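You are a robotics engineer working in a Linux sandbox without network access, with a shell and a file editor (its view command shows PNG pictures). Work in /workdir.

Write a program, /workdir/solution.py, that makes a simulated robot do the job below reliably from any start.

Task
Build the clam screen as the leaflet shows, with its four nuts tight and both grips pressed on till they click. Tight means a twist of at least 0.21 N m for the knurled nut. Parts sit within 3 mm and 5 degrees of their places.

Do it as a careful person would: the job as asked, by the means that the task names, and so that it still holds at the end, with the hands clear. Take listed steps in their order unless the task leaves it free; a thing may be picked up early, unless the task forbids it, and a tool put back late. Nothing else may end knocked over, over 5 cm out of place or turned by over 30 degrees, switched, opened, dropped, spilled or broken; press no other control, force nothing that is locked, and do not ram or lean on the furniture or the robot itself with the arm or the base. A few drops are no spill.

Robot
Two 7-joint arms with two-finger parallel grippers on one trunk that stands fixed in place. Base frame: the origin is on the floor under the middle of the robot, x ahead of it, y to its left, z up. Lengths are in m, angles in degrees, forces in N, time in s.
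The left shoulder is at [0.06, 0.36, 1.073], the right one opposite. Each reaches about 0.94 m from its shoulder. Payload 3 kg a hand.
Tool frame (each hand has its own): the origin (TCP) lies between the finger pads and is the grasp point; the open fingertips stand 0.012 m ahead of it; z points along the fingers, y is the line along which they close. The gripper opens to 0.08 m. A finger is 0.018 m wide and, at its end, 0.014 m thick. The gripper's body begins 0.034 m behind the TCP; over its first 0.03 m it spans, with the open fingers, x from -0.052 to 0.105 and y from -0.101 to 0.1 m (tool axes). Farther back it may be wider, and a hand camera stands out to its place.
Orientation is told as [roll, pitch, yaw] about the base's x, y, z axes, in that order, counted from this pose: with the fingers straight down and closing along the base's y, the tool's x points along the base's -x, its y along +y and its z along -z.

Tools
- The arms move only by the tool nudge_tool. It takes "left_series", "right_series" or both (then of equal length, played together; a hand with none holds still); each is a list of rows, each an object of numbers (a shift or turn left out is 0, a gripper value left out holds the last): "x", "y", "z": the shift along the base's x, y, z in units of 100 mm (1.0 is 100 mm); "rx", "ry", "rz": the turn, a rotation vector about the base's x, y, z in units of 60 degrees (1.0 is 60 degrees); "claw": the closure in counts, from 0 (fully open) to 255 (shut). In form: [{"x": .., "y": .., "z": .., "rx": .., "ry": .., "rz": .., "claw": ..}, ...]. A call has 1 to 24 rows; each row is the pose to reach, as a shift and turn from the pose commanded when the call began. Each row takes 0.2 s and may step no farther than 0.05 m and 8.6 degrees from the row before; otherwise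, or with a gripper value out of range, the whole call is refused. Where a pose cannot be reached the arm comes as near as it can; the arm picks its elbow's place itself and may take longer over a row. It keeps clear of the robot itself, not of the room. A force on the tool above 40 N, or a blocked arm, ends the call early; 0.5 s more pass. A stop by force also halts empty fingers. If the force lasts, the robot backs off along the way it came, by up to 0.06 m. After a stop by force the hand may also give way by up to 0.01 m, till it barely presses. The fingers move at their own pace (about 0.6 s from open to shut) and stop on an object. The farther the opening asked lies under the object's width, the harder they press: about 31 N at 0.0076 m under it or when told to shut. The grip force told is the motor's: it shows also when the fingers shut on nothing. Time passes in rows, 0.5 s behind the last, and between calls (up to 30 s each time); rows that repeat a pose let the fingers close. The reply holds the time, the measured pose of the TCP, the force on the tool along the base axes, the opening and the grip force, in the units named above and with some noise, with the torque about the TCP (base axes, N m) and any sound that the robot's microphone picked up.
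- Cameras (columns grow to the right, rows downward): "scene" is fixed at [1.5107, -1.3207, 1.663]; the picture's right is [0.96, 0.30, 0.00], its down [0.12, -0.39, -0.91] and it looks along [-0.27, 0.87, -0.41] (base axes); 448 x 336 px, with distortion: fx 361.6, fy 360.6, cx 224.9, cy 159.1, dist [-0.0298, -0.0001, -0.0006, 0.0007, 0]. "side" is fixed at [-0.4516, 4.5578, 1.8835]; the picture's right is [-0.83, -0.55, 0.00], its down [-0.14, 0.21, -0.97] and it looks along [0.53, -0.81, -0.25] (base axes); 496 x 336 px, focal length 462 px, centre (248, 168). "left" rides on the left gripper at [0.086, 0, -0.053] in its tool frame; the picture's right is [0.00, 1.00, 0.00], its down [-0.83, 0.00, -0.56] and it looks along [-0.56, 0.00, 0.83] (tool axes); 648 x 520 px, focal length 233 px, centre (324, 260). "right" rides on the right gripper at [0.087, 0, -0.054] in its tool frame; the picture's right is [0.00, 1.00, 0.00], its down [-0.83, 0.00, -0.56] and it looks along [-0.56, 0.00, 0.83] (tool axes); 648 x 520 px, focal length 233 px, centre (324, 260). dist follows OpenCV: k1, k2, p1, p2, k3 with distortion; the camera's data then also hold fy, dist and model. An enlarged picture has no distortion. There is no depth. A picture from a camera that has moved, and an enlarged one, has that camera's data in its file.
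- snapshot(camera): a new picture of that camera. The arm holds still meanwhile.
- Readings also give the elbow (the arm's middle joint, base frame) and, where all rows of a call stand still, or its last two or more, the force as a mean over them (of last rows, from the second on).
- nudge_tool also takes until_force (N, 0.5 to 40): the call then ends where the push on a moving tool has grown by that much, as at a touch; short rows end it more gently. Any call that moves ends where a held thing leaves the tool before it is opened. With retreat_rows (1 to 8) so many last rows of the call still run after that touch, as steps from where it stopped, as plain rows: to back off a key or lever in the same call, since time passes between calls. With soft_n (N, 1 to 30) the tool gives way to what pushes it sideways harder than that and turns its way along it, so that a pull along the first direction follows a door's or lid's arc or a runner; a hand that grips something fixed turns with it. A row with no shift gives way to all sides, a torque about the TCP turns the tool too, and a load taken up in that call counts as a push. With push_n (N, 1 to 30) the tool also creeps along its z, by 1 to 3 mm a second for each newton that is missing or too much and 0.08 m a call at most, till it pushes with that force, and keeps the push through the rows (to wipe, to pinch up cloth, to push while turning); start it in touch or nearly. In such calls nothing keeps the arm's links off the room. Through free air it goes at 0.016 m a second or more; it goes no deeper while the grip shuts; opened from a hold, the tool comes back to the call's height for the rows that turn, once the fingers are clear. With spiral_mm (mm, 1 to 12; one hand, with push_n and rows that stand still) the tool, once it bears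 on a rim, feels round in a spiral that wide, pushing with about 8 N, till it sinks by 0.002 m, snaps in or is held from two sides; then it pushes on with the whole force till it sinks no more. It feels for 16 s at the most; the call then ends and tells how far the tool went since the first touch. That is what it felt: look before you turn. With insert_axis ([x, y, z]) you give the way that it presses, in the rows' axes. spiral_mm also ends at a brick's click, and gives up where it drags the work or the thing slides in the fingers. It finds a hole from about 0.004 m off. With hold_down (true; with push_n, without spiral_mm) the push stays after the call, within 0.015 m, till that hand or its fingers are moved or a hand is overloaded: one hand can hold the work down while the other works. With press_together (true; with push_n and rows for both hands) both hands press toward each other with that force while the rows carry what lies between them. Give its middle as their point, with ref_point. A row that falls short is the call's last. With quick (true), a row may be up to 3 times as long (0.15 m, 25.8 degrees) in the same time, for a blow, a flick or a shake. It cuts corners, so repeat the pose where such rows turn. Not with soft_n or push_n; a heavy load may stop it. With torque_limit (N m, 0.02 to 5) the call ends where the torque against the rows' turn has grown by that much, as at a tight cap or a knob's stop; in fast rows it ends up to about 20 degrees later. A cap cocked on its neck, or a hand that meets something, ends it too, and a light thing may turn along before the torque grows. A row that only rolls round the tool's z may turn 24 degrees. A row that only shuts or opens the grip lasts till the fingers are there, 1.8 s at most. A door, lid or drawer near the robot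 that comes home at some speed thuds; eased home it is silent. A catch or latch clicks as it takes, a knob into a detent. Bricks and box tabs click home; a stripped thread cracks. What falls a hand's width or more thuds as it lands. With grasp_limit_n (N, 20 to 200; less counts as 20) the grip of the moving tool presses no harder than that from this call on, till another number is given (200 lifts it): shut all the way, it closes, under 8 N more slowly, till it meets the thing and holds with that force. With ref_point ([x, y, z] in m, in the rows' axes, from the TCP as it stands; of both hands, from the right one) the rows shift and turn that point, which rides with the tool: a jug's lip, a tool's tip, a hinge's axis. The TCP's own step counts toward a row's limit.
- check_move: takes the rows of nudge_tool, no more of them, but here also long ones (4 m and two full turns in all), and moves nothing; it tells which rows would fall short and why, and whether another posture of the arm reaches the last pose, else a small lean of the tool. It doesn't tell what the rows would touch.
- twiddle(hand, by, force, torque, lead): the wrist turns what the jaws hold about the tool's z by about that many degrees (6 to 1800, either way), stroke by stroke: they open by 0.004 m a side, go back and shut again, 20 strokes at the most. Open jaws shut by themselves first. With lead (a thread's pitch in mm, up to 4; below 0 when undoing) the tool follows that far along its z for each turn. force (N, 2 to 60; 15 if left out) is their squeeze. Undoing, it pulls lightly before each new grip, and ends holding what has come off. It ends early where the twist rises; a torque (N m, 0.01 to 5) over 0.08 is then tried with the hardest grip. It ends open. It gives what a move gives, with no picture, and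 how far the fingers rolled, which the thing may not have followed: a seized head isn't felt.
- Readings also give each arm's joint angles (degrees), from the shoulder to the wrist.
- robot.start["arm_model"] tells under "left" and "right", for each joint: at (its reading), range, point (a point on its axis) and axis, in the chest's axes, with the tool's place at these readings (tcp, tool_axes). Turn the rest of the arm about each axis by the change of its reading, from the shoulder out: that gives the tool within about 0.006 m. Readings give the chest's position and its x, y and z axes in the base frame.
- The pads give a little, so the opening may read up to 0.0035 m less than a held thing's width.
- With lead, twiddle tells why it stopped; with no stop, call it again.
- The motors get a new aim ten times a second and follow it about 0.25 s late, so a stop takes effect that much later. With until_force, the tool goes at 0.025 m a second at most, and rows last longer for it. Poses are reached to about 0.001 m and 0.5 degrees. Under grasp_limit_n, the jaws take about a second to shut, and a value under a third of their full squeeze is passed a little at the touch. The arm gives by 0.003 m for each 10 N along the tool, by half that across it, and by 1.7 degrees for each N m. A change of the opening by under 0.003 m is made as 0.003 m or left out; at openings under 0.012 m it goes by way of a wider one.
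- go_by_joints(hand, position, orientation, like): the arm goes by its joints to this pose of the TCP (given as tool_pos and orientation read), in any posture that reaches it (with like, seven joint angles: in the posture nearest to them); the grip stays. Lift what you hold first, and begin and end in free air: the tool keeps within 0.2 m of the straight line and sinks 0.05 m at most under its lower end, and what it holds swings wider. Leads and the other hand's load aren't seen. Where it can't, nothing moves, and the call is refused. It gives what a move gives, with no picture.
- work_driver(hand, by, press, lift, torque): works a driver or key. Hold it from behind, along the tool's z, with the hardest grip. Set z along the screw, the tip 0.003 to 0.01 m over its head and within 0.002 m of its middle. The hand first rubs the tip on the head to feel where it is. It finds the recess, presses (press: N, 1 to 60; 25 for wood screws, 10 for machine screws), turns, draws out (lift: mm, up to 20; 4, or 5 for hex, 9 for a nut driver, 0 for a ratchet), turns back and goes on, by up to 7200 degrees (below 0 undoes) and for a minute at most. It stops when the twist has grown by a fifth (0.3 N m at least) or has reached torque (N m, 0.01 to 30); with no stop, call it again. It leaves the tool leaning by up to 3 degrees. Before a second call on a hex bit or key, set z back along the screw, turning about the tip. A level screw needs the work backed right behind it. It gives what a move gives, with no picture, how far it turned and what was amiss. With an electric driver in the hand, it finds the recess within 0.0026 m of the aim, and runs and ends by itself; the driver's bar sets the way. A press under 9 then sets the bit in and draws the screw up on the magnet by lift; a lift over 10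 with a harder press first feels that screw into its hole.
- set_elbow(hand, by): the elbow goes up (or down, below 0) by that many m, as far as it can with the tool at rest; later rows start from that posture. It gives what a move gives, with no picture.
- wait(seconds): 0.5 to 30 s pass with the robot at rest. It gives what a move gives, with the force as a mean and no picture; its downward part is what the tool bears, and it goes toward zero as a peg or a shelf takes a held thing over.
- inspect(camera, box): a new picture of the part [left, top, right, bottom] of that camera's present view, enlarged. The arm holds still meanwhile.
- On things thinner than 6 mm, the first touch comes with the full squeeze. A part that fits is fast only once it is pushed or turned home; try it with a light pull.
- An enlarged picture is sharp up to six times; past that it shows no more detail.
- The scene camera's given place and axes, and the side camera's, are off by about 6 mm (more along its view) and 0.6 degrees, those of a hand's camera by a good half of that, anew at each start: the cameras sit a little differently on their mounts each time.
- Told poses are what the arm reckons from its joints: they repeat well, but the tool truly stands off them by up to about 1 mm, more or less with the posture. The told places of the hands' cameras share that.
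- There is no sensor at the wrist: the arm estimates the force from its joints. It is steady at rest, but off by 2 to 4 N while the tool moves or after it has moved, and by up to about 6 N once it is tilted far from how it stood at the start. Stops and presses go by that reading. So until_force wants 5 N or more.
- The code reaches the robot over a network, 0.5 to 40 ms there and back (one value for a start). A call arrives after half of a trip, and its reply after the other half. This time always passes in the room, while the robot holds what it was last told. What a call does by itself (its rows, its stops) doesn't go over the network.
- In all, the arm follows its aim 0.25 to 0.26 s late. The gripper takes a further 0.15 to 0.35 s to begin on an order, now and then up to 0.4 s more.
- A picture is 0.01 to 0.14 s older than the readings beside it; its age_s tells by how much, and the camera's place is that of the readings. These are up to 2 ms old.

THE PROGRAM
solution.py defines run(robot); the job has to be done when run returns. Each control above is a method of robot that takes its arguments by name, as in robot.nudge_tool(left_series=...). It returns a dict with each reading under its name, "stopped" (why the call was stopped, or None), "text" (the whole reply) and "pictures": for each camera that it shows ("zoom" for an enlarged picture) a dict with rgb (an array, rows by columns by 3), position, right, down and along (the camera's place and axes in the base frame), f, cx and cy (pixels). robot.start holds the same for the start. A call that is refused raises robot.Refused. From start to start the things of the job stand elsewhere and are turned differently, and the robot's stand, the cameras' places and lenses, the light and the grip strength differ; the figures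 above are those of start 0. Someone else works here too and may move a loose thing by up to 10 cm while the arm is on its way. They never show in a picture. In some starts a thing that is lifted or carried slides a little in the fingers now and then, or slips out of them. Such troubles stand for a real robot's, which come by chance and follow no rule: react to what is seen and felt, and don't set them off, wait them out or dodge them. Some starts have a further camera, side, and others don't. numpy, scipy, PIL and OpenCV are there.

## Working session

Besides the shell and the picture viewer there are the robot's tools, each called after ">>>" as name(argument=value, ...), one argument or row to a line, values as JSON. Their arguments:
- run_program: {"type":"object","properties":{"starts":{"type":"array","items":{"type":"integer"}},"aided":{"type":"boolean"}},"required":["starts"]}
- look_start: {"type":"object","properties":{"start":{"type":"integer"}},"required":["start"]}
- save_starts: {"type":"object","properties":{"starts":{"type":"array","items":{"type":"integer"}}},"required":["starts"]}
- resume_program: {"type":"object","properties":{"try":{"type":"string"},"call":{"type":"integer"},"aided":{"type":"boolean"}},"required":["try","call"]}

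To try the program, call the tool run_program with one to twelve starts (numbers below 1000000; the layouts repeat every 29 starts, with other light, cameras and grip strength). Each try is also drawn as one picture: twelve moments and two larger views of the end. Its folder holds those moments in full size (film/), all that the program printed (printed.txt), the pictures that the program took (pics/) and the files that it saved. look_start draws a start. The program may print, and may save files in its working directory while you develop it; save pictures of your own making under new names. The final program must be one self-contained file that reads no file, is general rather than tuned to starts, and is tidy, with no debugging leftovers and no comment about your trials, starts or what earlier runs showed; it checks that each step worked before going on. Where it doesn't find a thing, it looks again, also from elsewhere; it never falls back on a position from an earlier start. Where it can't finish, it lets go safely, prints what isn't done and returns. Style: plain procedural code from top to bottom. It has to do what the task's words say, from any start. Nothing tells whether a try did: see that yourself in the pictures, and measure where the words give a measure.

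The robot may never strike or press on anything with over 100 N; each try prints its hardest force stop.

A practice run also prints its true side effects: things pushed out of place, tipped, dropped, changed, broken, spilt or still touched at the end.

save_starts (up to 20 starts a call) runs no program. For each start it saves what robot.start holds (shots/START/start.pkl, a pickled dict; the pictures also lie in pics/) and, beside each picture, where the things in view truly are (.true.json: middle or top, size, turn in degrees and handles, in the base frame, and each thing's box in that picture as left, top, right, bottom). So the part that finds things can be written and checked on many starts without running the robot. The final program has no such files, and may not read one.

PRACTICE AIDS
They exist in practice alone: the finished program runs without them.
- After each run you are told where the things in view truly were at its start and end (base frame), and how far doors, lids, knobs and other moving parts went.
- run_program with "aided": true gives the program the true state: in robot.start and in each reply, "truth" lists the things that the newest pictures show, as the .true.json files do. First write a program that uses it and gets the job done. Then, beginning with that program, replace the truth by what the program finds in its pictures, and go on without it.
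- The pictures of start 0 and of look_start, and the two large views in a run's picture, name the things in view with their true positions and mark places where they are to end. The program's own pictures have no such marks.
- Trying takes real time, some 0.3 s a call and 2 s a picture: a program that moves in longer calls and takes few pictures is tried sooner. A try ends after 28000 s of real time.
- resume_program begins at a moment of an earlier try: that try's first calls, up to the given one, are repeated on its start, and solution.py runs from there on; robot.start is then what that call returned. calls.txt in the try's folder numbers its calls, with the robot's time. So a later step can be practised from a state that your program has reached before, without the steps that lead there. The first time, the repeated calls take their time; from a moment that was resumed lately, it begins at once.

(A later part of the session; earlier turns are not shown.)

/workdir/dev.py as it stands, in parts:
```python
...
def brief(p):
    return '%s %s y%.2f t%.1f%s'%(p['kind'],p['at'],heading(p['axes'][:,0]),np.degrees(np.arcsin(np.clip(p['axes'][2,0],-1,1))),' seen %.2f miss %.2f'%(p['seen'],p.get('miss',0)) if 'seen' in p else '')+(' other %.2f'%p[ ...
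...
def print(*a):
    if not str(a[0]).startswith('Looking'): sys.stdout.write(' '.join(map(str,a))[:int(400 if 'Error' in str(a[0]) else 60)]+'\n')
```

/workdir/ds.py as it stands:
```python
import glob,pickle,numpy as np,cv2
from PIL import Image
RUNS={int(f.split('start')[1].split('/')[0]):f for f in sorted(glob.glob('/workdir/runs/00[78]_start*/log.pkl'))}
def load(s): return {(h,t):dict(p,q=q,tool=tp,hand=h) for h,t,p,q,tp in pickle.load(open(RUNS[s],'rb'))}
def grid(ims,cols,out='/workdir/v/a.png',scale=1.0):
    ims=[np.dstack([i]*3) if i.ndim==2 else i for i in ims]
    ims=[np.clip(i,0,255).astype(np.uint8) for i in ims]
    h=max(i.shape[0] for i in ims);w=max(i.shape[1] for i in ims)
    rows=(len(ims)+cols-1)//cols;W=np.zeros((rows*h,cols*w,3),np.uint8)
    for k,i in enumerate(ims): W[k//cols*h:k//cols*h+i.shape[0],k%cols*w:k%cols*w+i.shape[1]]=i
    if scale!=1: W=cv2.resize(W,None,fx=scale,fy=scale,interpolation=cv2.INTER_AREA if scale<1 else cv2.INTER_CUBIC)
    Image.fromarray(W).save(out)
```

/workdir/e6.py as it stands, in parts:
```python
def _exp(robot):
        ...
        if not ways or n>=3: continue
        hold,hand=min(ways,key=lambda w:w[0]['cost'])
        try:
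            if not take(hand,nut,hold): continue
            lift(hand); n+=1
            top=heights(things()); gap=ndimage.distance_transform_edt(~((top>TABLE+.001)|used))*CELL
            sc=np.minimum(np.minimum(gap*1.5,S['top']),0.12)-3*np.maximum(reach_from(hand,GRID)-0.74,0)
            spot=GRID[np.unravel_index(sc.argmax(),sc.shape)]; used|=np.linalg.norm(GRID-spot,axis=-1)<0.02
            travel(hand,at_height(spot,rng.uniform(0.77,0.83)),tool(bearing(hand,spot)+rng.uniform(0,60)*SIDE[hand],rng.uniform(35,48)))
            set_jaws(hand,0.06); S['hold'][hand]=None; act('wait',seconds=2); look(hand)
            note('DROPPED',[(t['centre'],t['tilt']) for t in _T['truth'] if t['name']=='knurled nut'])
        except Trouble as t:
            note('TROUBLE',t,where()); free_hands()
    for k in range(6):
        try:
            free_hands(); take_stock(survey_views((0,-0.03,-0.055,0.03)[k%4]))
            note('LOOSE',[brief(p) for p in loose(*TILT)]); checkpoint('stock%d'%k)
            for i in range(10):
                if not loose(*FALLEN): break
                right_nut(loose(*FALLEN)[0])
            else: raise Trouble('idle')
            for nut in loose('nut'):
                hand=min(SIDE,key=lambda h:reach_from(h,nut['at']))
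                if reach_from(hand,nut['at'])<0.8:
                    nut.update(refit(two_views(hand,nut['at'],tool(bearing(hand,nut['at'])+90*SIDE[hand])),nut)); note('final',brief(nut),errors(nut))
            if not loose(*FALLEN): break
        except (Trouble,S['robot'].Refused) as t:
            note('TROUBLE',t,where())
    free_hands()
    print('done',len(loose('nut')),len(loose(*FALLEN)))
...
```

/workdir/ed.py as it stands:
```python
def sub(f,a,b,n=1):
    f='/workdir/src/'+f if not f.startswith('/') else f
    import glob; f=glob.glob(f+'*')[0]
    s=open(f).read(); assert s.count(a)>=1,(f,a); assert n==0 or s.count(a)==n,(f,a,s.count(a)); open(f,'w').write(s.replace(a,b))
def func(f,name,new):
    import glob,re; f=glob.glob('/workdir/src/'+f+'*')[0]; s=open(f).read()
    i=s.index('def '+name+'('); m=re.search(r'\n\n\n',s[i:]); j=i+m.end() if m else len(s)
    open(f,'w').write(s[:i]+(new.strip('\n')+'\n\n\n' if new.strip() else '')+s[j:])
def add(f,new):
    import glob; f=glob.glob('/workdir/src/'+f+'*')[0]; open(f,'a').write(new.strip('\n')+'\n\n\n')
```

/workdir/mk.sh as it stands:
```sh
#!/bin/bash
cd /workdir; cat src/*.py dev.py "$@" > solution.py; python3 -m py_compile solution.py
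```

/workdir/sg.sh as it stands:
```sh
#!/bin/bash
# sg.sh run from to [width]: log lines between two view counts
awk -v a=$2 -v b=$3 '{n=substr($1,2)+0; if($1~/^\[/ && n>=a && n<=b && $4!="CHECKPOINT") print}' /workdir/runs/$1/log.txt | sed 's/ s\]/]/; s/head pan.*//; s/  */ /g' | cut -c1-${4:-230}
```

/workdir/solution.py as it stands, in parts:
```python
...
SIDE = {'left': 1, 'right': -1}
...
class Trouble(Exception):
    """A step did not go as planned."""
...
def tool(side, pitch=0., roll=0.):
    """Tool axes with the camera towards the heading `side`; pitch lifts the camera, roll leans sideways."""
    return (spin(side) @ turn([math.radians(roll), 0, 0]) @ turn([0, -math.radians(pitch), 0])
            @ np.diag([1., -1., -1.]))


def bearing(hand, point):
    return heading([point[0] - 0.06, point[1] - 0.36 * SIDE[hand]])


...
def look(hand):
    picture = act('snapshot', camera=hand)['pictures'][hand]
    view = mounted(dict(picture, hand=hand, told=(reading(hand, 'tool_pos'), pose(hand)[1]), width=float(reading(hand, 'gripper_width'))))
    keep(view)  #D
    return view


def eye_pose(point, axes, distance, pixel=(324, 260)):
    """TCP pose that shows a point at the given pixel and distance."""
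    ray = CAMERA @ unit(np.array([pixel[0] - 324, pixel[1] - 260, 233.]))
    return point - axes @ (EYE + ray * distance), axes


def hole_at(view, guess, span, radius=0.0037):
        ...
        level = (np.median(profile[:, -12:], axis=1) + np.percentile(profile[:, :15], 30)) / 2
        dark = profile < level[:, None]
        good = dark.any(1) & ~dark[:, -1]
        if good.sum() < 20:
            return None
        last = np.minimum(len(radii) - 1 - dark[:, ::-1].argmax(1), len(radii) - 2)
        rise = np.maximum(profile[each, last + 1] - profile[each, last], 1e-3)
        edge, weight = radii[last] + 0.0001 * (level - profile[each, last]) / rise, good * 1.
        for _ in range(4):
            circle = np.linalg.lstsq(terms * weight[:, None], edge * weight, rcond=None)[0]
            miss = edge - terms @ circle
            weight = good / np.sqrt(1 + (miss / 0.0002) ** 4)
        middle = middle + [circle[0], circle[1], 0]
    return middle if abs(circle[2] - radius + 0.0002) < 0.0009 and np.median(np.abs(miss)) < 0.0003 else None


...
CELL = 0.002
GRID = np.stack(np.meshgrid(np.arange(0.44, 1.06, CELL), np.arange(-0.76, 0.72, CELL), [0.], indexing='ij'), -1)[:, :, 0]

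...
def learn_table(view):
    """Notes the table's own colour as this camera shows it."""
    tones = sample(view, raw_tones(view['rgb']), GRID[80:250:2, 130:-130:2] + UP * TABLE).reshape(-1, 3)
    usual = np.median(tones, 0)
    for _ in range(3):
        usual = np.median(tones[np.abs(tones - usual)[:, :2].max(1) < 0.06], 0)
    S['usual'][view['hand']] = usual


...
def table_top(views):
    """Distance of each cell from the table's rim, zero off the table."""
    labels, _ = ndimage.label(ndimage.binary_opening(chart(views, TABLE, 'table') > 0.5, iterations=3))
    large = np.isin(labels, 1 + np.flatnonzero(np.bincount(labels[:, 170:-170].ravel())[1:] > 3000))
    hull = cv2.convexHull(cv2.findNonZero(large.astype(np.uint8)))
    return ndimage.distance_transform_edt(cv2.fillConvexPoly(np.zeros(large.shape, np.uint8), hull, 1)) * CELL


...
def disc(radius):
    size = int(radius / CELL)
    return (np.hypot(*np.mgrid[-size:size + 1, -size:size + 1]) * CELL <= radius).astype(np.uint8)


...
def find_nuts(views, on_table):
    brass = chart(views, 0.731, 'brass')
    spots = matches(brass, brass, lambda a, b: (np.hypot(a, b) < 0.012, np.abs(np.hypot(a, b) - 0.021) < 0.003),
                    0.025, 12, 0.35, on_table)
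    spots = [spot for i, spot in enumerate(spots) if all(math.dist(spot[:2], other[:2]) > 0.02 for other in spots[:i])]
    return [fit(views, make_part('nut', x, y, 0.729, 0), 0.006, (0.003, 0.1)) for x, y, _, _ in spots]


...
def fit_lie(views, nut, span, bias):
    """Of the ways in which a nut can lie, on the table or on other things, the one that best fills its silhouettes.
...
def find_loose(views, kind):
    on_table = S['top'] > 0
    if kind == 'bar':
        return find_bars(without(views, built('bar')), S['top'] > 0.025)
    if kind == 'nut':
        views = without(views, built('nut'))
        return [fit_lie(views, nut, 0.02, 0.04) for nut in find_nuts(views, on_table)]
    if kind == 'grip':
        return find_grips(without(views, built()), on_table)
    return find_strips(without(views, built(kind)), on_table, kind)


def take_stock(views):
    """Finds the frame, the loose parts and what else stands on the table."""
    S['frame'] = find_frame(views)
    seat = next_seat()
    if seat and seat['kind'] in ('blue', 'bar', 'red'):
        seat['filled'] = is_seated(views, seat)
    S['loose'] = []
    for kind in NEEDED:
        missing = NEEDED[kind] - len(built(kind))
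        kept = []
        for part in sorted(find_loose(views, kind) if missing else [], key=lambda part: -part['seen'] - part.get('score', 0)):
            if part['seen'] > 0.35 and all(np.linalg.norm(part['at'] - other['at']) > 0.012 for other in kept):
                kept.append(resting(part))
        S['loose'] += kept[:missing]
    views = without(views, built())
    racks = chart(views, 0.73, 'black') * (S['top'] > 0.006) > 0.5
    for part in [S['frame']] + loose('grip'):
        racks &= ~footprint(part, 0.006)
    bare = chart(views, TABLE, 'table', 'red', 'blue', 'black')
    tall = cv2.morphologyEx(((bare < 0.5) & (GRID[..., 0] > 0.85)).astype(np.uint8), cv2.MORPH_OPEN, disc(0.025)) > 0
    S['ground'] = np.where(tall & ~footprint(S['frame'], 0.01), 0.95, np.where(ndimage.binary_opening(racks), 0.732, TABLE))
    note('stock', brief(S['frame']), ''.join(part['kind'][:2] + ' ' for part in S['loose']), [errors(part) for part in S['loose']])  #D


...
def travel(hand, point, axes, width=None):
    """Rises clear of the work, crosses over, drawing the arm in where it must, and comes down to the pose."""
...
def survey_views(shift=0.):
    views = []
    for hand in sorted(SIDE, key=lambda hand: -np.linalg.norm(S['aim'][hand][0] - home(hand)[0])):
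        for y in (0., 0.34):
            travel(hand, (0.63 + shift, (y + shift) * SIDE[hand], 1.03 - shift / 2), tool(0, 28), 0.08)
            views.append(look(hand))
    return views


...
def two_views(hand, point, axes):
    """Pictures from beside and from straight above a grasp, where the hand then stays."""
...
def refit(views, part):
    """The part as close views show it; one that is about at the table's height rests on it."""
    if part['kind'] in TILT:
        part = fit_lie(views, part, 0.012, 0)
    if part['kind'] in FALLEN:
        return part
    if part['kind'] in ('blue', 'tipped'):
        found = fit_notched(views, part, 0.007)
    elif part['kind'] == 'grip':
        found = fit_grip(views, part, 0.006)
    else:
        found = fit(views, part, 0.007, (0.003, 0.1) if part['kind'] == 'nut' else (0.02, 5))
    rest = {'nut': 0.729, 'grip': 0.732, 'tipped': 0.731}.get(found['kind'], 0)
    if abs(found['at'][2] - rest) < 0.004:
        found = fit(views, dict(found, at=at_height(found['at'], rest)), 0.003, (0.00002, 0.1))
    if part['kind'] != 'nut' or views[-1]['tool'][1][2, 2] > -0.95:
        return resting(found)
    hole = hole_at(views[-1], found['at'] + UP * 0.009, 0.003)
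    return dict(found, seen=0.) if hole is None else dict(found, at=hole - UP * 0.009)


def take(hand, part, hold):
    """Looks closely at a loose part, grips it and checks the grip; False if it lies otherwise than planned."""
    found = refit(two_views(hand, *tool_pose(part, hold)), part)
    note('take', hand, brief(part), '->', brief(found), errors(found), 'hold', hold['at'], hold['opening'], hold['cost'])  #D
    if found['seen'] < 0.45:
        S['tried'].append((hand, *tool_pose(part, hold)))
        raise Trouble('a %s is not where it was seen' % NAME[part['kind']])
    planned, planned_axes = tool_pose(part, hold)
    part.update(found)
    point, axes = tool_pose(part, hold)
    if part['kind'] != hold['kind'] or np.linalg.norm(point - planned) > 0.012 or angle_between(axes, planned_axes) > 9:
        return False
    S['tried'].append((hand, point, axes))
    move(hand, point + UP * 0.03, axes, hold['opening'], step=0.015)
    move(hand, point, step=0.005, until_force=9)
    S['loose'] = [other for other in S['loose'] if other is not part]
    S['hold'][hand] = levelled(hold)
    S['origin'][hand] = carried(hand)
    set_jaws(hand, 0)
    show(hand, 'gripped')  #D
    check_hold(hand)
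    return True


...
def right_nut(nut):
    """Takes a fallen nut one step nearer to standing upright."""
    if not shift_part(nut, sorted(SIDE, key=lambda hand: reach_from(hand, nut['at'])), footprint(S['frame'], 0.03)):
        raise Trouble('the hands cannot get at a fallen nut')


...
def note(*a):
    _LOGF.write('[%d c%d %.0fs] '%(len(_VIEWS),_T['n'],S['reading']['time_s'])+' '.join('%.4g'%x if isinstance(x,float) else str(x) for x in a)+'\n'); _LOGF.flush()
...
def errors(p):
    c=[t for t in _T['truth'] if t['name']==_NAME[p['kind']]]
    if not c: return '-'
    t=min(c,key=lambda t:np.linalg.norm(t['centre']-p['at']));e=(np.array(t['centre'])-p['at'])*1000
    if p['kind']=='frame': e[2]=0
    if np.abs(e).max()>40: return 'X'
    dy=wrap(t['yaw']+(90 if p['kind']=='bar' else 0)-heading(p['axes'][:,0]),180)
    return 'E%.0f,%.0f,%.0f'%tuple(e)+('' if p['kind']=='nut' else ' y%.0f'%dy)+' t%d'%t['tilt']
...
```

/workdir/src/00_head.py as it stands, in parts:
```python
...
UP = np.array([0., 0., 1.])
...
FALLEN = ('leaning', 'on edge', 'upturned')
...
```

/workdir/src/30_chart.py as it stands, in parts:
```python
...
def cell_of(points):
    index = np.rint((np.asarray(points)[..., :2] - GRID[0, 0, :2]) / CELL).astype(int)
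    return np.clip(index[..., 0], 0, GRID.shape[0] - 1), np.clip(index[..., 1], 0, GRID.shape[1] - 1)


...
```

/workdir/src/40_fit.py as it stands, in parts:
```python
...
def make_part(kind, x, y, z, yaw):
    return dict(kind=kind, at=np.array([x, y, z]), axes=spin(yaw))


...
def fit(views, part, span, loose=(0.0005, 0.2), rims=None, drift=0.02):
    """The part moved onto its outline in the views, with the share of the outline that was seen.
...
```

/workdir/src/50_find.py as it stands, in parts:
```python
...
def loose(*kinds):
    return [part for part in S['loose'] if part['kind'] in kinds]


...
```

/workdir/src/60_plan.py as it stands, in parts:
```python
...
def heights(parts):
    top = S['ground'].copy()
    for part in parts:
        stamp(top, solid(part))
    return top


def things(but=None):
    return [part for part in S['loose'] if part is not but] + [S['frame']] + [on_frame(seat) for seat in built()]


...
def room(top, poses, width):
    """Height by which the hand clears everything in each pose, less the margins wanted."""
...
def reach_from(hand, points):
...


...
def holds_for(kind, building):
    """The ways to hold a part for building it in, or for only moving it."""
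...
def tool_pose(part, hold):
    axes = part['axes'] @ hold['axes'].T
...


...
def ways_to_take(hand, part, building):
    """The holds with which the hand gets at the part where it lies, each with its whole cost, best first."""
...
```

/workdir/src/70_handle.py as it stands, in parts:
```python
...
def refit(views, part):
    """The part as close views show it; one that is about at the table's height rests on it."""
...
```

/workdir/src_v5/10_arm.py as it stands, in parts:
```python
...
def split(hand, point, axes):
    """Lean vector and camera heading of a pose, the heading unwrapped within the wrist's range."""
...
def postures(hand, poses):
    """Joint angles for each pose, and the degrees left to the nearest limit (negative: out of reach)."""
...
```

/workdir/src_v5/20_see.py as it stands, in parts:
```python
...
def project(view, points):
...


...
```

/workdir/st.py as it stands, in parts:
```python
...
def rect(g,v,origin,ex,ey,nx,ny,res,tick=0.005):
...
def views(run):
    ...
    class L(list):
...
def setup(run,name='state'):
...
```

View /workdir/v/b.png

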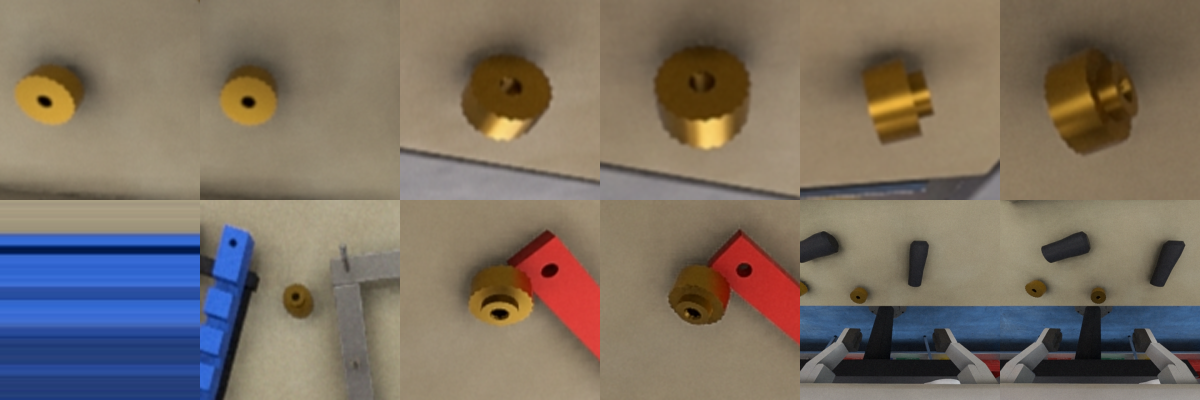

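View /workdir/v/a.png

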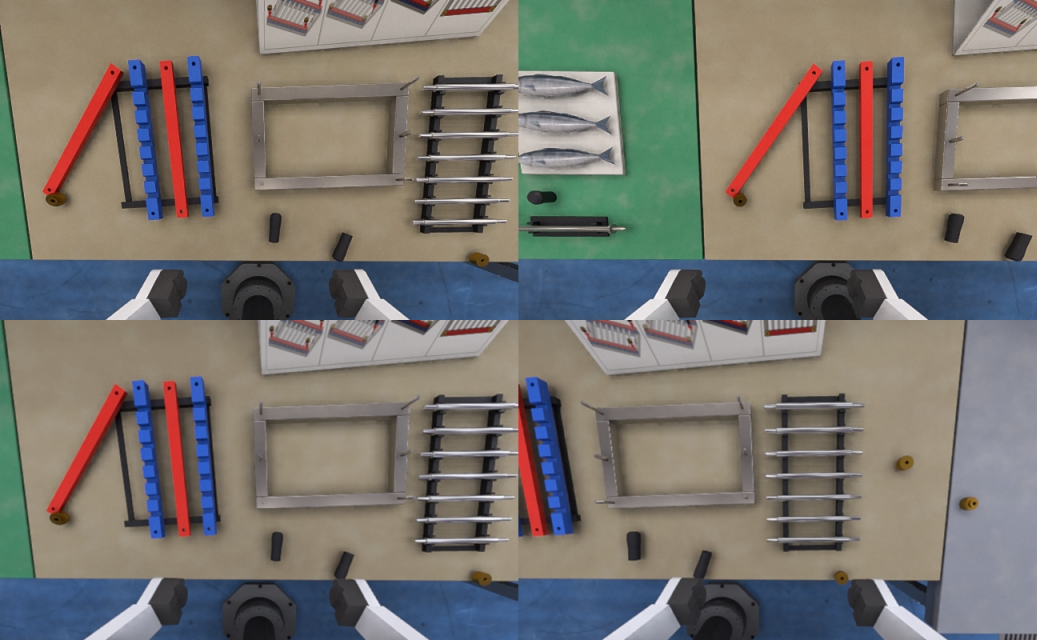

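```bash
cd /workdir && cat > t7.py <<'EOF'
from st import *
g,S,V=setup('026_start26','stock0')
globals().update({k:v for k,v in g.items() if callable(v) or k.isupper()})
for part in loose(*FALLEN):
    print(brief(part),reach_from('left',part['at']),'ground',S['ground'][cell_of(part['at'])], ndimage.maximum_filter(S['ground'],30)[cell_of(part['at'])])
    top=heights(things(but=part))
    H=holds_for(part['kind'],False)
    P=[tool_pose(part,h) for h in H]
    r=room(top,P,0.035); sl=postures('left',P)[1]
    print('room',(r>0).sum(),'reach',(sl>1).sum(),'both',((r>0)&(sl>1)).sum(), r.max(), len(ways_to_take('left',part,False)))
G=S['ground']; im=np.clip((heights(things())-0.72)*3000,0,255).astype(np.uint8)[::-1,::-1]
ims=[cv2.cvtColor(im,cv2.COLOR_GRAY2RGB)]
v=V[25]; p=refit([V[24],V[25]],make_part('nut',0.554,-0.074,0.729,0))
n=make_part('nut',0.554,-0.074,0.729,0); f=fit([V[24],V[25]],n,0.007,(0.003,0.1)); print(brief(f))
z=rect(g,v,f['at']+UP*0.009,(0,-1,0),(1,0,0),310,310,0.00012,1)
grid([np.concatenate([ims[0],z],1)],1,scale=1)
g2,S2,V2=setup('026_start24','stock0')
for i in (32,42,50,62,72):
    f=g2['fit']([V2[i],V2[i+1]],make_part('nut',0.655,0.415,0.729,0),0.007,(0.003,0.1)); print(i,brief(f))
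EOF
python3 t7.py
```

```text
Traceback (most recent call last):
  File "/workdir/t7.py", line 5, in <module>
    print(brief(part),reach_from('left',part['at']),'ground',S['ground'][cell_of(part['at'])], ndimage.maximum_filter(S['ground'],30)[cell_of(part['at'])])
                                                                                               ^^^^^^^
NameError: name 'ndimage' is not defined
```

View /workdir/v/a.png

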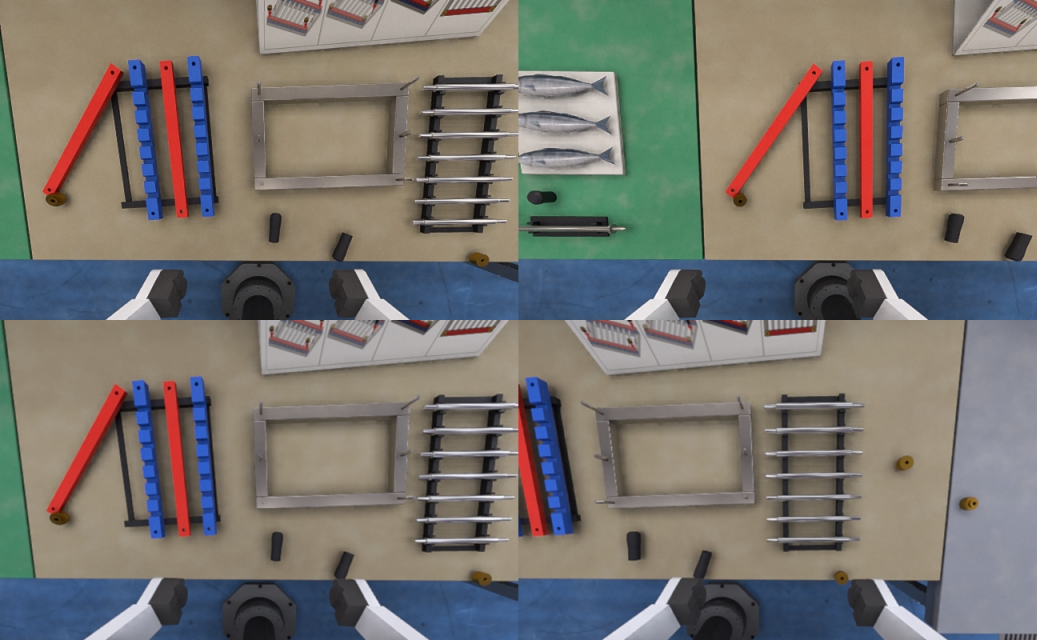

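```bash
cd /workdir && sed -i 's/if callable(v) or k.isupper()})/if not k.startswith("__") and k not in ("views","run")})/' t7.py && python3 t7.py && python3 -c "
import cv2;im=cv2.imread('v/a.png');cv2.imwrite('v/a.png',cv2.resize(im,None,fx=0.8,fy=0.8,interpolation=cv2.INTER_AREA))"
```

```text
upturned [0.8409 0.4799 0.729 ] y-0.00 t0.0 seen 0.78 miss 0.00 0.7900186480015526 ground 0.72 0.95
room 0 reach 74 both 0 -0.12063844916699684 0
upturned [0.8345 0.08   0.729 ] y-0.00 t-0.0 seen 0.75 miss 0.00 0.8235416877728765 ground 0.72 0.72
room 18 reach 32 both 2 0.001299848159885243 2
lie {'nut': '1.000', 'leaning': '0.956', 'on edge': '0.953', 'upturned': '0.916'}
nut [ 0.5539 -0.074   0.7288] y0.00 t-0.0 seen 1.00 miss 0.26Traceback (most recent call last):
  File "/workdir/t7.py", line 16, in <module>
    grid([np.concatenate([ims[0],z],1)],1,scale=1)
          ~~~~~~~~~~~~~~^^^^^^^^^^^^^^
ValueError: all the input array dimensions except for the concatenation axis must match exactly, but along dimension 0, the array at index 0 has size 311 and the array at index 1 has size 310
```

```bash
cd /workdir && sed -i 's/(1,0,0),310,310,/(1,0,0),311,311,/' t7.py && python3 t7.py | tail -5
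```

```text
32 nut [0.6554 0.4166 0.7288] y-0.00 t0.0 seen 0.88 miss 1.26
42 nut [0.6556 0.416  0.7278] y0.00 t0.0 seen 0.92 miss 1.20
50 nut [0.6557 0.4163 0.7281] y0.00 t0.0 seen 0.88 miss 1.30
62 nut [0.6556 0.416  0.728 ] y0.00 t0.0 seen 0.90 miss 1.22
72 nut [0.6555 0.4159 0.7278] y0.00 t0.0 seen 0.90 miss 1.25
```

View /workdir/v/a.png

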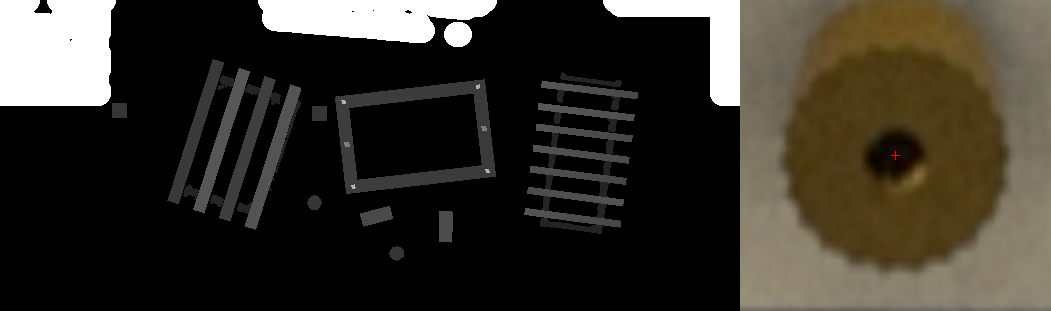

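```bash
cd /workdir && cat > p3.py <<'EOF'
from ed import *
sub('30',"np.arange(-0.76, 0.72, CELL)","np.arange(-0.84, 0.76, CELL)")
sub('30',"GRID[80:250:2, 130:-130:2]","GRID[80:250:2, 170:-150:2]")
sub('30',"labels[:, 170:-170]","labels[:, 210:-190]")
sub('50',"""        return [fit_lie(views, nut, 0.02, 0.04) for nut in find_nuts(views, on_table)]
""","""        nuts = [fit_lie(views, nut, 0.02, 0.03) for nut in find_nuts(views, on_table | on_table.any(1)[:, None])]
        return [dict(nut, score=on_table[cell_of(nut['at'])]) for nut in nuts]
""")
sub('50',"""    tall = cv2.morphologyEx(((bare < 0.5) & (GRID[..., 0] > 0.85)).astype(np.uint8), cv2.MORPH_OPEN, disc(0.025)) > 0
""","""    behind = (GRID[..., 0] > 0.85) & (S['top'] > 0).any(0)
    tall = cv2.morphologyEx(((bare < 0.5) & behind).astype(np.uint8), cv2.MORPH_OPEN, disc(0.025)) > 0
""")
sub('70',"fit_lie(views, part, 0.012, 0)","fit_lie(views, part, 0.03 if part['kind'] in FALLEN else 0.012, 0)")
sub('70',"""    return dict(found, seen=0.) if hole is None else dict(found, at=hole - UP * 0.009)
""","""    return dict(found, seen=found['seen'] * (found['miss'] < 0.8)) if hole is None else dict(found, at=hole - UP * 0.009)
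""")
sub('70',"""    found = refit(two_views(hand, *tool_pose(part, hold)), part)
""","""    views = []
    if part['kind'] in FALLEN:
        travel(hand, *eye_pose(part['at'], tool(bearing(hand, part['at']) + 20 * SIDE[hand], 35), 0.2), 0.08)
        views.append(look(hand))
    found = refit(views + two_views(hand, *tool_pose(part, hold)), part)
""")
s=open('/workdir/e6.py').read()
i=s.index("            for i in range(10):"); j=s.index("        except (Trouble,S['robot']")
s=s[:i]+'''            for i in range(24):
                if loose(*FALLEN): right_nut(loose(*FALLEN)[0]); continue
                todo=[n for n in loose('nut') if not n.get('ok')]
                if not todo: break
                nut=todo[0]; hand=min(SIDE,key=lambda h:reach_from(h,nut['at']))
                if reach_from(hand,nut['at'])<0.78:
                    nut.update(refit(two_views(hand,nut['at'],tool(bearing(hand,nut['at'])+90*SIDE[hand])),nut)); note('final',brief(nut),errors(nut))
                nut['ok']=nut['kind']=='nut'
            else: raise Trouble('idle')
            break
'''+s[j:]
s=s.replace("range(6):","range(4):").replace("rng.uniform(0.77,0.83)","rng.uniform(0.76,0.81)").replace("n>=3","n>=4")
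open('/workdir/e6.py','w').write(s)
EOF
python3 p3.py && ./mk.sh e6.py && python3 -c "import ast;ast.parse(open('solution.py').read())"
```

```text
(no output)
```

>>> run_program(
  starts=[24,25,26,5,9,12],
  aided=true,
)

```text
start 24: the program ran to its end; ended at 394 s after 201 calls; force stops 0; side effects: none; picture: runs/027_start24/film.png
truly, at the start (base frame, m): screen frame middle [0.779, -0.139, 0.749], turned -88.0 degrees; notched strip middle [0.771, 0.11, 0.74], turned 4.0 degrees; clamp strip middle [0.768, 0.164, 0.736], turned 4.0 degrees; notched strip middle [0.764, 0.218, 0.74], turned 4.0 degrees; clamp strip middle [0.779, 0.342, 0.732], turned 150.0 degrees; screen bar middle [0.614, -0.412, 0.738], turned 1.0 degrees; screen bar middle [0.657, -0.412, 0.738], turned 1.0 degrees; screen bar middle [0.7, -0.411, 0.738], turned 1.0 degrees; screen bar middle [0.743, -0.41, 0.738], turned 1.0 degrees; screen bar middle [0.786, -0.409, 0.738], turned 1.0 degrees; screen bar middle [0.829, -0.408, 0.738], turned 1.0 degrees; screen bar middle [0.873, -0.408, 0.738], turned -179.0 degrees; hand grip middle [0.557, -0.179, 0.732], turned -20.0 degrees; hand grip middle [0.599, -0.036, 0.732], turned 176.0 degrees; knurled nut middle [0.636, -0.107, 0.729], turned 41.0 degrees; knurled nut middle [0.56, 0.118, 0.729], turned -140.0 degrees
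truly, at the end (base frame, m): screen frame middle [0.779, -0.139, 0.749], turned -88.0 degrees; notched strip middle [0.771, 0.11, 0.74], turned 4.0 degrees; clamp strip middle [0.768, 0.164, 0.736], turned 4.0 degrees; notched strip middle [0.764, 0.218, 0.74], turned 4.0 degrees; clamp strip middle [0.779, 0.342, 0.732], turned 150.0 degrees; screen bar middle [0.614, -0.412, 0.738], turned 1.0 degrees; screen bar middle [0.657, -0.412, 0.738], turned 1.0 degrees; screen bar middle [0.7, -0.411, 0.738], turned 1.0 degrees; screen bar middle [0.743, -0.41, 0.738], turned 1.0 degrees; screen bar middle [0.786, -0.409, 0.738], turned 1.0 degrees; screen bar middle [0.829, -0.408, 0.738], turned 1.0 degrees; screen bar middle [0.873, -0.408, 0.738], turned -179.0 degrees; hand grip middle [0.557, -0.179, 0.732], turned -20.0 degrees; hand grip middle [0.599, -0.036, 0.732], turned 176.0 degrees; knurled nut middle [0.77, -0.592, 0.729], turned 175.0 degrees; knurled nut middle [0.626, 0.349, 0.729], turned -106.0 degrees
done 4 0

start 25: the program ran to its end; ended at 490 s after 216 calls; force stops 0; side effects: none; picture: runs/027_start25/film.png
truly, at the start (base frame, m): screen frame middle [0.809, -0.054, 0.749], turned -75.0 degrees; notched strip middle [0.778, 0.192, 0.738], turned 3.0 degrees; clamp strip middle [0.806, 0.411, 0.724], turned 174.0 degrees; notched strip middle [0.688, 0.271, 0.74], turned -179.0 degrees; clamp strip middle [0.713, 0.321, 0.736], turned -4.0 degrees; screen bar middle [0.577, -0.417, 0.738], turned 6.0 degrees; screen bar middle [0.62, -0.413, 0.738], turned 6.0 degrees; screen bar middle [0.663, -0.408, 0.738], turned 6.0 degrees; screen bar middle [0.706, -0.404, 0.738], turned 6.0 degrees; screen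 bar middle [0.748, -0.399, 0.738], turned 6.0 degrees; screen bar middle [0.791, -0.395, 0.738], turned 6.0 degrees; screen bar middle [0.835, -0.39, 0.738], turned -174.0 degrees; hand grip middle [0.583, -0.212, 0.732], turned -163.0 degrees; hand grip middle [0.622, -0.021, 0.732], turned -129.0 degrees; knurled nut middle [0.63, 0.045, 0.729], turned -100.0 degrees; knurled nut middle [0.552, -0.08, 0.729], turned -140.0 degrees
truly, at the end (base frame, m): screen frame middle [0.809, -0.054, 0.749], turned -75.0 degrees; notched strip middle [0.778, 0.192, 0.738], turned 3.0 degrees; clamp strip middle [0.806, 0.411, 0.724], turned 174.0 degrees; notched strip middle [0.688, 0.271, 0.74], turned -179.0 degrees; clamp strip middle [0.713, 0.321, 0.736], turned -4.0 degrees; screen bar middle [0.577, -0.417, 0.738], turned 6.0 degrees; screen bar middle [0.62, -0.413, 0.738], turned 6.0 degrees; screen bar middle [0.663, -0.408, 0.738], turned 6.0 degrees; screen bar middle [0.706, -0.404, 0.738], turned 6.0 degrees; screen bar middle [0.748, -0.399, 0.738], turned 6.0 degrees; screen bar middle [0.791, -0.395, 0.738], turned 6.0 degrees; screen bar middle [0.835, -0.39, 0.738], turned -174.0 degrees; hand grip middle [0.583, -0.212, 0.732], turned -163.0 degrees; hand grip middle [0.622, -0.021, 0.732], turned -129.0 degrees; knurled nut middle [0.7, 0.089, 0.729], turned -15.0 degrees; knurled nut middle [0.552, -0.08, 0.729], turned -140.0 degrees
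done 3 1

start 26: the program ran to its end; ended at 539 s after 261 calls; force stops 0; side effects: none; picture: runs/027_start26/film.png
truly, at the start (base frame, m): screen frame middle [0.787, -0.111, 0.749], turned -83.0 degrees; notched strip middle [0.746, 0.174, 0.74], turned -18.0 degrees; clamp strip middle [0.763, 0.225, 0.736], turned -18.0 degrees; notched strip middle [0.779, 0.277, 0.74], turned -18.0 degrees; clamp strip middle [0.796, 0.328, 0.736], turned -18.0 degrees; screen bar middle [0.626, -0.426, 0.738], turned -8.0 degrees; screen bar middle [0.668, -0.432, 0.738], turned -8.0 degrees; screen bar middle [0.711, -0.437, 0.738], turned -8.0 degrees; screen bar middle [0.753, -0.443, 0.738], turned -8.0 degrees; screen bar middle [0.796, -0.449, 0.738], turned -8.0 degrees; screen bar middle [0.839, -0.454, 0.738], turned -8.0 degrees; screen bar middle [0.883, -0.46, 0.738], turned 172.0 degrees; hand grip middle [0.628, -0.034, 0.732], turned 105.0 degrees; hand grip middle [0.607, -0.172, 0.732], turned 179.0 degrees; knurled nut middle [0.621, -0.107, 0.729], turned -51.0 degrees; knurled nut middle [0.569, 0.139, 0.729], turned 2.0 degrees
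truly, at the end (base frame, m): 
done 4 0

start 5: the program ran to its end; ended at 302 s after 157 calls; force stops 0; side effects: none; picture: runs/027_start5/film.png
truly, at the start (base frame, m): screen frame middle [0.805, -0.002, 0.749], turned 90.0 degrees; notched strip middle [0.796, 0.207, 0.737], turned 10.0 degrees; clamp strip middle [0.738, 0.286, 0.736], turned -1.0 degrees; notched strip middle [0.739, 0.34, 0.74], turned -1.0 degrees; clamp strip middle [0.739, 0.454, 0.731], turned 158.0 degrees; screen bar middle [0.643, -0.365, 0.738], turned 5.0 degrees; screen bar middle [0.686, -0.361, 0.738], turned 5.0 degrees; screen bar middle [0.729, -0.358, 0.738], turned 5.0 degrees; screen bar middle [0.772, -0.354, 0.738], turned 5.0 degrees; screen bar middle [0.815, -0.35, 0.738], turned 5.0 degrees; screen bar middle [0.858, -0.346, 0.738], turned 5.0 degrees; screen bar middle [0.902, -0.343, 0.738], turned -175.0 degrees; hand grip middle [0.548, 0.201, 0.732], turned -117.0 degrees; hand grip middle [0.585, 0.064, 0.732], turned 29.0 degrees; knurled nut middle [0.613, 0.125, 0.729], turned 77.0 degrees; knurled nut middle [0.636, -0.026, 0.729], turned -98.0 degrees
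truly, at the end (base frame, m): screen frame middle [0.805, -0.002, 0.749], turned 90.0 degrees; notched strip middle [0.796, 0.207, 0.737], turned 10.0 degrees; clamp strip middle [0.738, 0.286, 0.736], turned -1.0 degrees; notched strip middle [0.739, 0.34, 0.74], turned -1.0 degrees; clamp strip middle [0.739, 0.454, 0.731], turned 158.0 degrees; screen bar middle [0.643, -0.365, 0.738], turned 5.0 degrees; screen bar middle [0.686, -0.361, 0.738], turned 5.0 degrees; screen bar middle [0.729, -0.358, 0.738], turned 5.0 degrees; screen bar middle [0.772, -0.354, 0.738], turned 5.0 degrees; screen bar middle [0.815, -0.35, 0.738], turned 5.0 degrees; screen bar middle [0.858, -0.346, 0.738], turned 5.0 degrees; screen bar middle [0.902, -0.343, 0.738], turned -175.0 degrees; hand grip middle [0.548, 0.201, 0.732], turned -117.0 degrees; hand grip middle [0.585, 0.064, 0.732], turned 29.0 degrees; knurled nut middle [0.663, 0.046, 0.729], turned 79.0 degrees; knurled nut middle [0.643, -0.007, 0.729], turned -150.0 degrees
done 4 0

start 9: the program ran to its end; ended at 343 s after 147 calls; force stops 0; side effects: none; picture: runs/027_start9/film.png
truly, at the start (base frame, m): screen frame middle [0.797, -0.084, 0.749], turned -98.0 degrees; notched strip middle [0.753, 0.174, 0.74], turned 0.0 degrees; clamp strip middle [0.855, 0.222, 0.736], turned 2.0 degrees; notched strip middle [0.813, 0.275, 0.737], turned 0.0 degrees; clamp strip middle [0.673, 0.399, 0.727], turned -33.0 degrees; screen bar middle [0.646, -0.371, 0.738], turned -5.0 degrees; screen bar middle [0.689, -0.375, 0.738], turned -5.0 degrees; screen bar middle [0.732, -0.379, 0.738], turned -5.0 degrees; screen bar middle [0.774, -0.383, 0.738], turned -5.0 degrees; screen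 bar middle [0.817, -0.387, 0.738], turned -5.0 degrees; screen bar middle [0.86, -0.391, 0.738], turned -5.0 degrees; screen bar middle [0.904, -0.395, 0.738], turned 175.0 degrees; hand grip middle [0.59, 0.082, 0.732], turned 108.0 degrees; hand grip middle [0.546, -0.217, 0.732], turned -141.0 degrees; knurled nut middle [0.568, -0.086, 0.729], turned -126.0 degrees; knurled nut middle [0.634, -0.088, 0.729], turned -92.0 degrees
truly, at the end (base frame, m): 
done 1 3

start 12: the program ran to its end; ended at 582 s after 287 calls; force stops 0; side effects: none; picture: runs/027_start12/film.png
truly, at the start (base frame, m): screen frame middle [0.775, -0.081, 0.749], turned -86.0 degrees; notched strip middle [0.739, 0.133, 0.74], turned -7.0 degrees; clamp strip middle [0.745, 0.186, 0.736], turned -7.0 degrees; notched strip middle [0.752, 0.24, 0.74], turned -7.0 degrees; clamp strip middle [0.706, 0.373, 0.727], turned 143.0 degrees; screen bar middle [0.599, -0.429, 0.738], turned 3.0 degrees; screen bar middle [0.642, -0.427, 0.738], turned 3.0 degrees; screen bar middle [0.685, -0.425, 0.738], turned 3.0 degrees; screen bar middle [0.728, -0.422, 0.738], turned 3.0 degrees; screen bar middle [0.771, -0.42, 0.738], turned 3.0 degrees; screen bar middle [0.814, -0.418, 0.738], turned 3.0 degrees; screen bar middle [0.858, -0.416, 0.738], turned -177.0 degrees; hand grip middle [0.552, 0.074, 0.732], turned -72.0 degrees; hand grip middle [0.564, -0.016, 0.732], turned -155.0 degrees; knurled nut middle [0.63, -0.242, 0.729], turned 133.0 degrees; knurled nut middle [0.622, 0.064, 0.729], turned 67.0 degrees
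truly, at the end (base frame, m): screen frame middle [0.775, -0.081, 0.749], turned -86.0 degrees; notched strip middle [0.739, 0.133, 0.74], turned -7.0 degrees; clamp strip middle [0.745, 0.186, 0.736], turned -7.0 degrees; notched strip middle [0.752, 0.24, 0.74], turned -7.0 degrees; clamp strip middle [0.706, 0.373, 0.727], turned 143.0 degrees; screen bar middle [0.599, -0.429, 0.738], turned 3.0 degrees; screen bar middle [0.642, -0.427, 0.738], turned 3.0 degrees; screen bar middle [0.685, -0.425, 0.738], turned 3.0 degrees; screen bar middle [0.728, -0.422, 0.738], turned 3.0 degrees; screen bar middle [0.771, -0.42, 0.738], turned 3.0 degrees; screen bar middle [0.814, -0.418, 0.738], turned 3.0 degrees; screen bar middle [0.858, -0.416, 0.738], turned -177.0 degrees; hand grip middle [0.552, 0.074, 0.732], turned -72.0 degrees; hand grip middle [0.564, -0.016, 0.732], turned -155.0 degrees; knurled nut middle [0.648, -0.602, 0.729], turned 19.0 degrees; knurled nut middle [0.615, 0.371, 0.729], turned -166.0 degrees
done 4 0
```

```bash
cd /workdir; cat > nl.py <<'EOF'
import sys,re,glob
for f in sorted(glob.glob('/workdir/runs/%s*/log.txt'%sys.argv[1])):
    out=[];on=False
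    for l in open(f):
        m=re.match(r'\[(\d+) c(\d+) (\d+)s\] (.*)',l)
        if not m:
            if 'Error' in l: out.append(l.strip())
            continue
        v,c,t,x=m.groups();w=x.split()
        ks=re.findall(r'(nut|leaning|on edge|upturned) \[\s*(\S+)\s+(\S+)\s+([\d.]+)\s*\] y(-?\d+)(?:\S* t\S+ seen (\S+))?',x)
        sh=lambda k:'%s(%.0f,%.0f%s)'%(k[0][:2],float(k[1])*1000,float(k[2])*1000,',z%.0f'%(float(k[3])*1000) if float(k[3])>0.737 else '')
        if w[0]=='LOOSE': on=True; out.append('\n  @'+v+' '+' '.join(map(sh,ks))+':')
        elif w[0]=='TROUBLE': out.append('<<%s@%s>>'%(x[8:60],v))
        elif not on: continue
        elif w[0]=='shift': out.append('|%s%.0f>%s'%(w[1][0],float(w[2]),sh(ks[0])[2:]+w[-1][:2]))
        elif w[0]=='take': out.append('%s%s'%(sh(ks[1]),ks[1][5]))
        elif w[0]=='set': out.append('SET')
        elif w[0]=='final': out.append('F:'+ks[0][0][:2]+(w[-1] if w[-1]!='X' else ''))
        elif w[0]=='!!': out.append('!'+x[14:50])
    print(f.split('/')[3],' '.join(out))
EOF
python3 nl.py 027
```

```text
027_start12 
  @33 on(852,408) up(683,-310) nu(645,-641) nu(788,-614): |l14>(778,408)ed on(852,406)0.90 SET |r13>(614,-280)up up(683,-309)0.85 SET |l3>(614,366)nu on(772,400)0.81 SET |r2>(594,-164)ed up(613,-280)0.90 SET |r2>(604,-222)nu on(588,-162)0.91 SET F:upt180 |r2>(708,-622)ed up(645,-646)0.90 SET |r2>(650,-598)nu on(708,-617)0.93 SET F:up |r3>(592,-624)ed up(790,-618)0.86 SET |r2>(708,-624)nu on(589,-621)0.93 SET F:nut0 F:nu F:nut0 F:nu
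027_start24 
  @33 le(689,-631) nu(626,347) nu(769,-594) up(750,-195): |r2>(626,-626)nu up(690,-633)0.87 |r2>(628,-622)ed up(691,-632)0.91 SET |r7>(570,-648)ed up(751,-195)0.90 SET |r2>(654,-570)nu on(634,-621)0.93 SET |r2>(590,-588)nu on(566,-646)0.89 SET F:nut0 F:nut0 F:nu F:nu
027_start25 
  @32 nu(662,-134) nu(552,-80) up(749,-279) le(700,88): |r13>(680,-258)up up(749,-279)0.84 SET <<the hands cannot get at a fallen nut right_nut@35>> 
  @39 nu(662,-134) nu(552,-79) up(679,-258) le(700,87): |r8>(676,-598)ed up(680,-257)0.91 SET |l14>(596,64)le le(699,88)0.76 <<the hands cannot get at a fallen nut right_nut@45>> 
  @49 nu(662,-134) nu(553,-79) on(673,-600) le(700,87): |r4>(616,-572)nu on(672,-601)0.87 SET |l14>(598,58)le le(699,88)0.73 <<the hands cannot get at a fallen nut right_nut@55>> 
  @59 nu(662,-134) up(615,-576) nu(552,-79) le(702,89): |r3>(678,-576)ed nu(616,-573)1.00 <<the hands cannot get at a fallen nut right_nut@62>>
027_start26 
  @34 le(706,-641) on(826,419) nu(806,115) on(690,78): |r2>(642,-622)nu up(707,-645)0.85 |r3>(608,-588)ed up(706,-645)0.84 SET |l14>(770,402)ed on(826,419)0.88 SET |l13>(638,106)ed on(691,78)0.88 SET |r2>(658,-624)nu on(607,-583)0.91 SET |l2>(714,424)nu on(784,417)0.90 |l2>(720,418)nu on(783,416)0.92 SET |l2>(594,154)nu on(650,76)0.89 |l13>(606,120)ed on(650,76)0.87 |l2>(626,134)nu on(650,76)0.91 SET F:nu- F:nu- F:nu-
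027_start5 <<the fingers do not hold the nut check_hold < take@20>> 
  @33 nu(664,46) nu(635,-107) nu(643,-7) on(723,-188): |r13>(646,-218)ed on(723,-187)0.89 SET |r2>(594,-182)nu on(648,-225)0.89 SET F:nut0 F:nu F:nut0 F:nu
027_start9 
  @33 up(678,-124) nu(630,-550) up(671,-49) up(883,476): <<the hands cannot get at a fallen nut right_nut@33>> 
  @37 up(678,-125) nu(632,-549) up(670,-49) up(883,477): <<the hands cannot get at a fallen nut right_nut@37>> 
  @41 up(679,-124) nu(631,-550) up(884,478) up(671,-49): <<the hands cannot get at a fallen nut right_nut@41>> 
  @45 nu(630,-549) up(678,-124) up(670,-49) up(883,477): <<the hands cannot get at a fallen nut right_nut@45>>
```

```bash
cd /workdir && cat > t8.py <<'EOF'
from st import *
ims=[]
for run_,nm,idx in (('027_start9','stock0',(29,31)),('027_start25','stock1',(42,43,44))):
    g,S,V=setup(run_,nm)
    globals().update({k:v for k,v in g.items() if not k.startswith('__') and k not in ('views','run')})
    for part in loose(*FALLEN):
        top=heights(things(but=part))
        H=holds_for(part['kind'],False)
        P=[tool_pose(part,h) for h in H]
        r=room(top,P,0.035)
        print(brief(part),'room',(r>0).sum(),r.max().round(4),[((postures(h,P)[1]>1)&(r>0)).sum() for h in SIDE])
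    part=[p for p in loose(*FALLEN) if abs(p['at'][0]-(0.678 if '9' in run_ else 0.7))<0.005][0]
    for i in idx:
        v=V[i];u=project(v,part['at']);r=50 if '9' in run_ else 80
        ims.append(cv2.resize(cv2.getRectSubPix(v['rgb'],(2*r,2*r),(float(u[0]),float(u[1]))),(220,220),interpolation=cv2.INTER_CUBIC))
grid(ims,5,scale=1)
EOF
python3 t8.py; ./sg.sh 027_start5 18 21 220
```

```text
upturned [ 0.6781 -0.1242  0.729 ] y0.00 t-0.0 seen 0.89 miss 0.00 room 0 -0.0099 [np.int64(0), np.int64(0)]
upturned [ 0.6706 -0.0489  0.729 ] y0.00 t-0.0 seen 0.85 miss 0.00 room 48 0.0013 [np.int64(42), np.int64(48)]
upturned [0.8831 0.4763 0.729 ] y-0.00 t0.0 seen 0.81 miss 0.00 room 124 0.0013 [np.int64(28), np.int64(0)]
upturned [ 0.6792 -0.2581  0.729 ] y0.00 t0.0 seen 0.73 miss 0.00 room 54 0.0013 [np.int64(0), np.int64(54)]
leaning [0.7004 0.0873 0.7311] y96.00 t-0.0 seen 0.53 miss 0.00 room 2 0.0008 [np.int64(2), np.int64(2)]
[18 c39 62s] cal left [7, 7, 5, 8] 14 [ 0.8 -1.1 1. ] [0.07 0.02 0.13] dz 0.1 res 0.18 0.49 sd [0.5 0.4 0.4 2.6 1.6 1.4 0.3]
[18 c39 62s] seated blue 4 0.00 0.0
[18 c39 62s] lie ['0.005 0.95', '0.097 0.81', '0.052 0.81']
[18 c39 62s] lie ['0.007 0.92', '0.033 0.84', '0.037 0.84']
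[18 c39 62s] lie {'nut': '1.000', 'leaning': '0.956', 'on edge': '0.903', 'upturned': '0.812'}
[18 c39 62s] lie {'nut': '1.000', 'leaning': '0.924', 'on edge': '0.907', 'upturned': '0.790'}
[18 c39 62s] lie {'nut': '1.000', 'leaning': '0.946', 'on edge': '0.915', 'upturned': '0.803'}
[18 c39 62s] lie {'nut': '1.000', 'leaning': '0.960', 'on edge': '0.925', 'upturned': '0.852'}
[18 c39 62s] stock frame [ 0.8053 -0.003 0.7303] y89.50 t-0.1 seen 0.97 miss 0.67 bl bl ba ba ba ba ba ba ba re re nu nu nu nu gr gr ['E-2,1,1 y0 t0', 'E-1,1,-1 y-0 t3', 'E-0,0,-1 y0 t90', 'E0,-0,-2 y-0 t90', 'E2,-0,-1 y
[20 c43 82s] lie {'nut': '1.000', 'leaning': '0.966', 'on edge': '0.949', 'upturned': '0.918'}
[20 c43 82s] take left nut [0.6137 0.1248 0.729 ] y0.00 t-0.0 seen 0.88 miss 0.00 -> nut [0.6135 0.1249 0.729 ] y0.00 t0.0 seen 1.00 miss 0.45 E-1,0,-0 t0 hold [0. 0. 0.0055] 0.042 1.818
[20 c46 88s] gripped l [0.6141 0.125 0.7342] off [ 0.6 0.1 -0.3] F [-0.6, 0.3, 1.0] T [0.04, -0.06, -0.01] w 0 21.4 
[20 c46 88s] TROUBLE the fingers do not hold the nut check_hold < take
```

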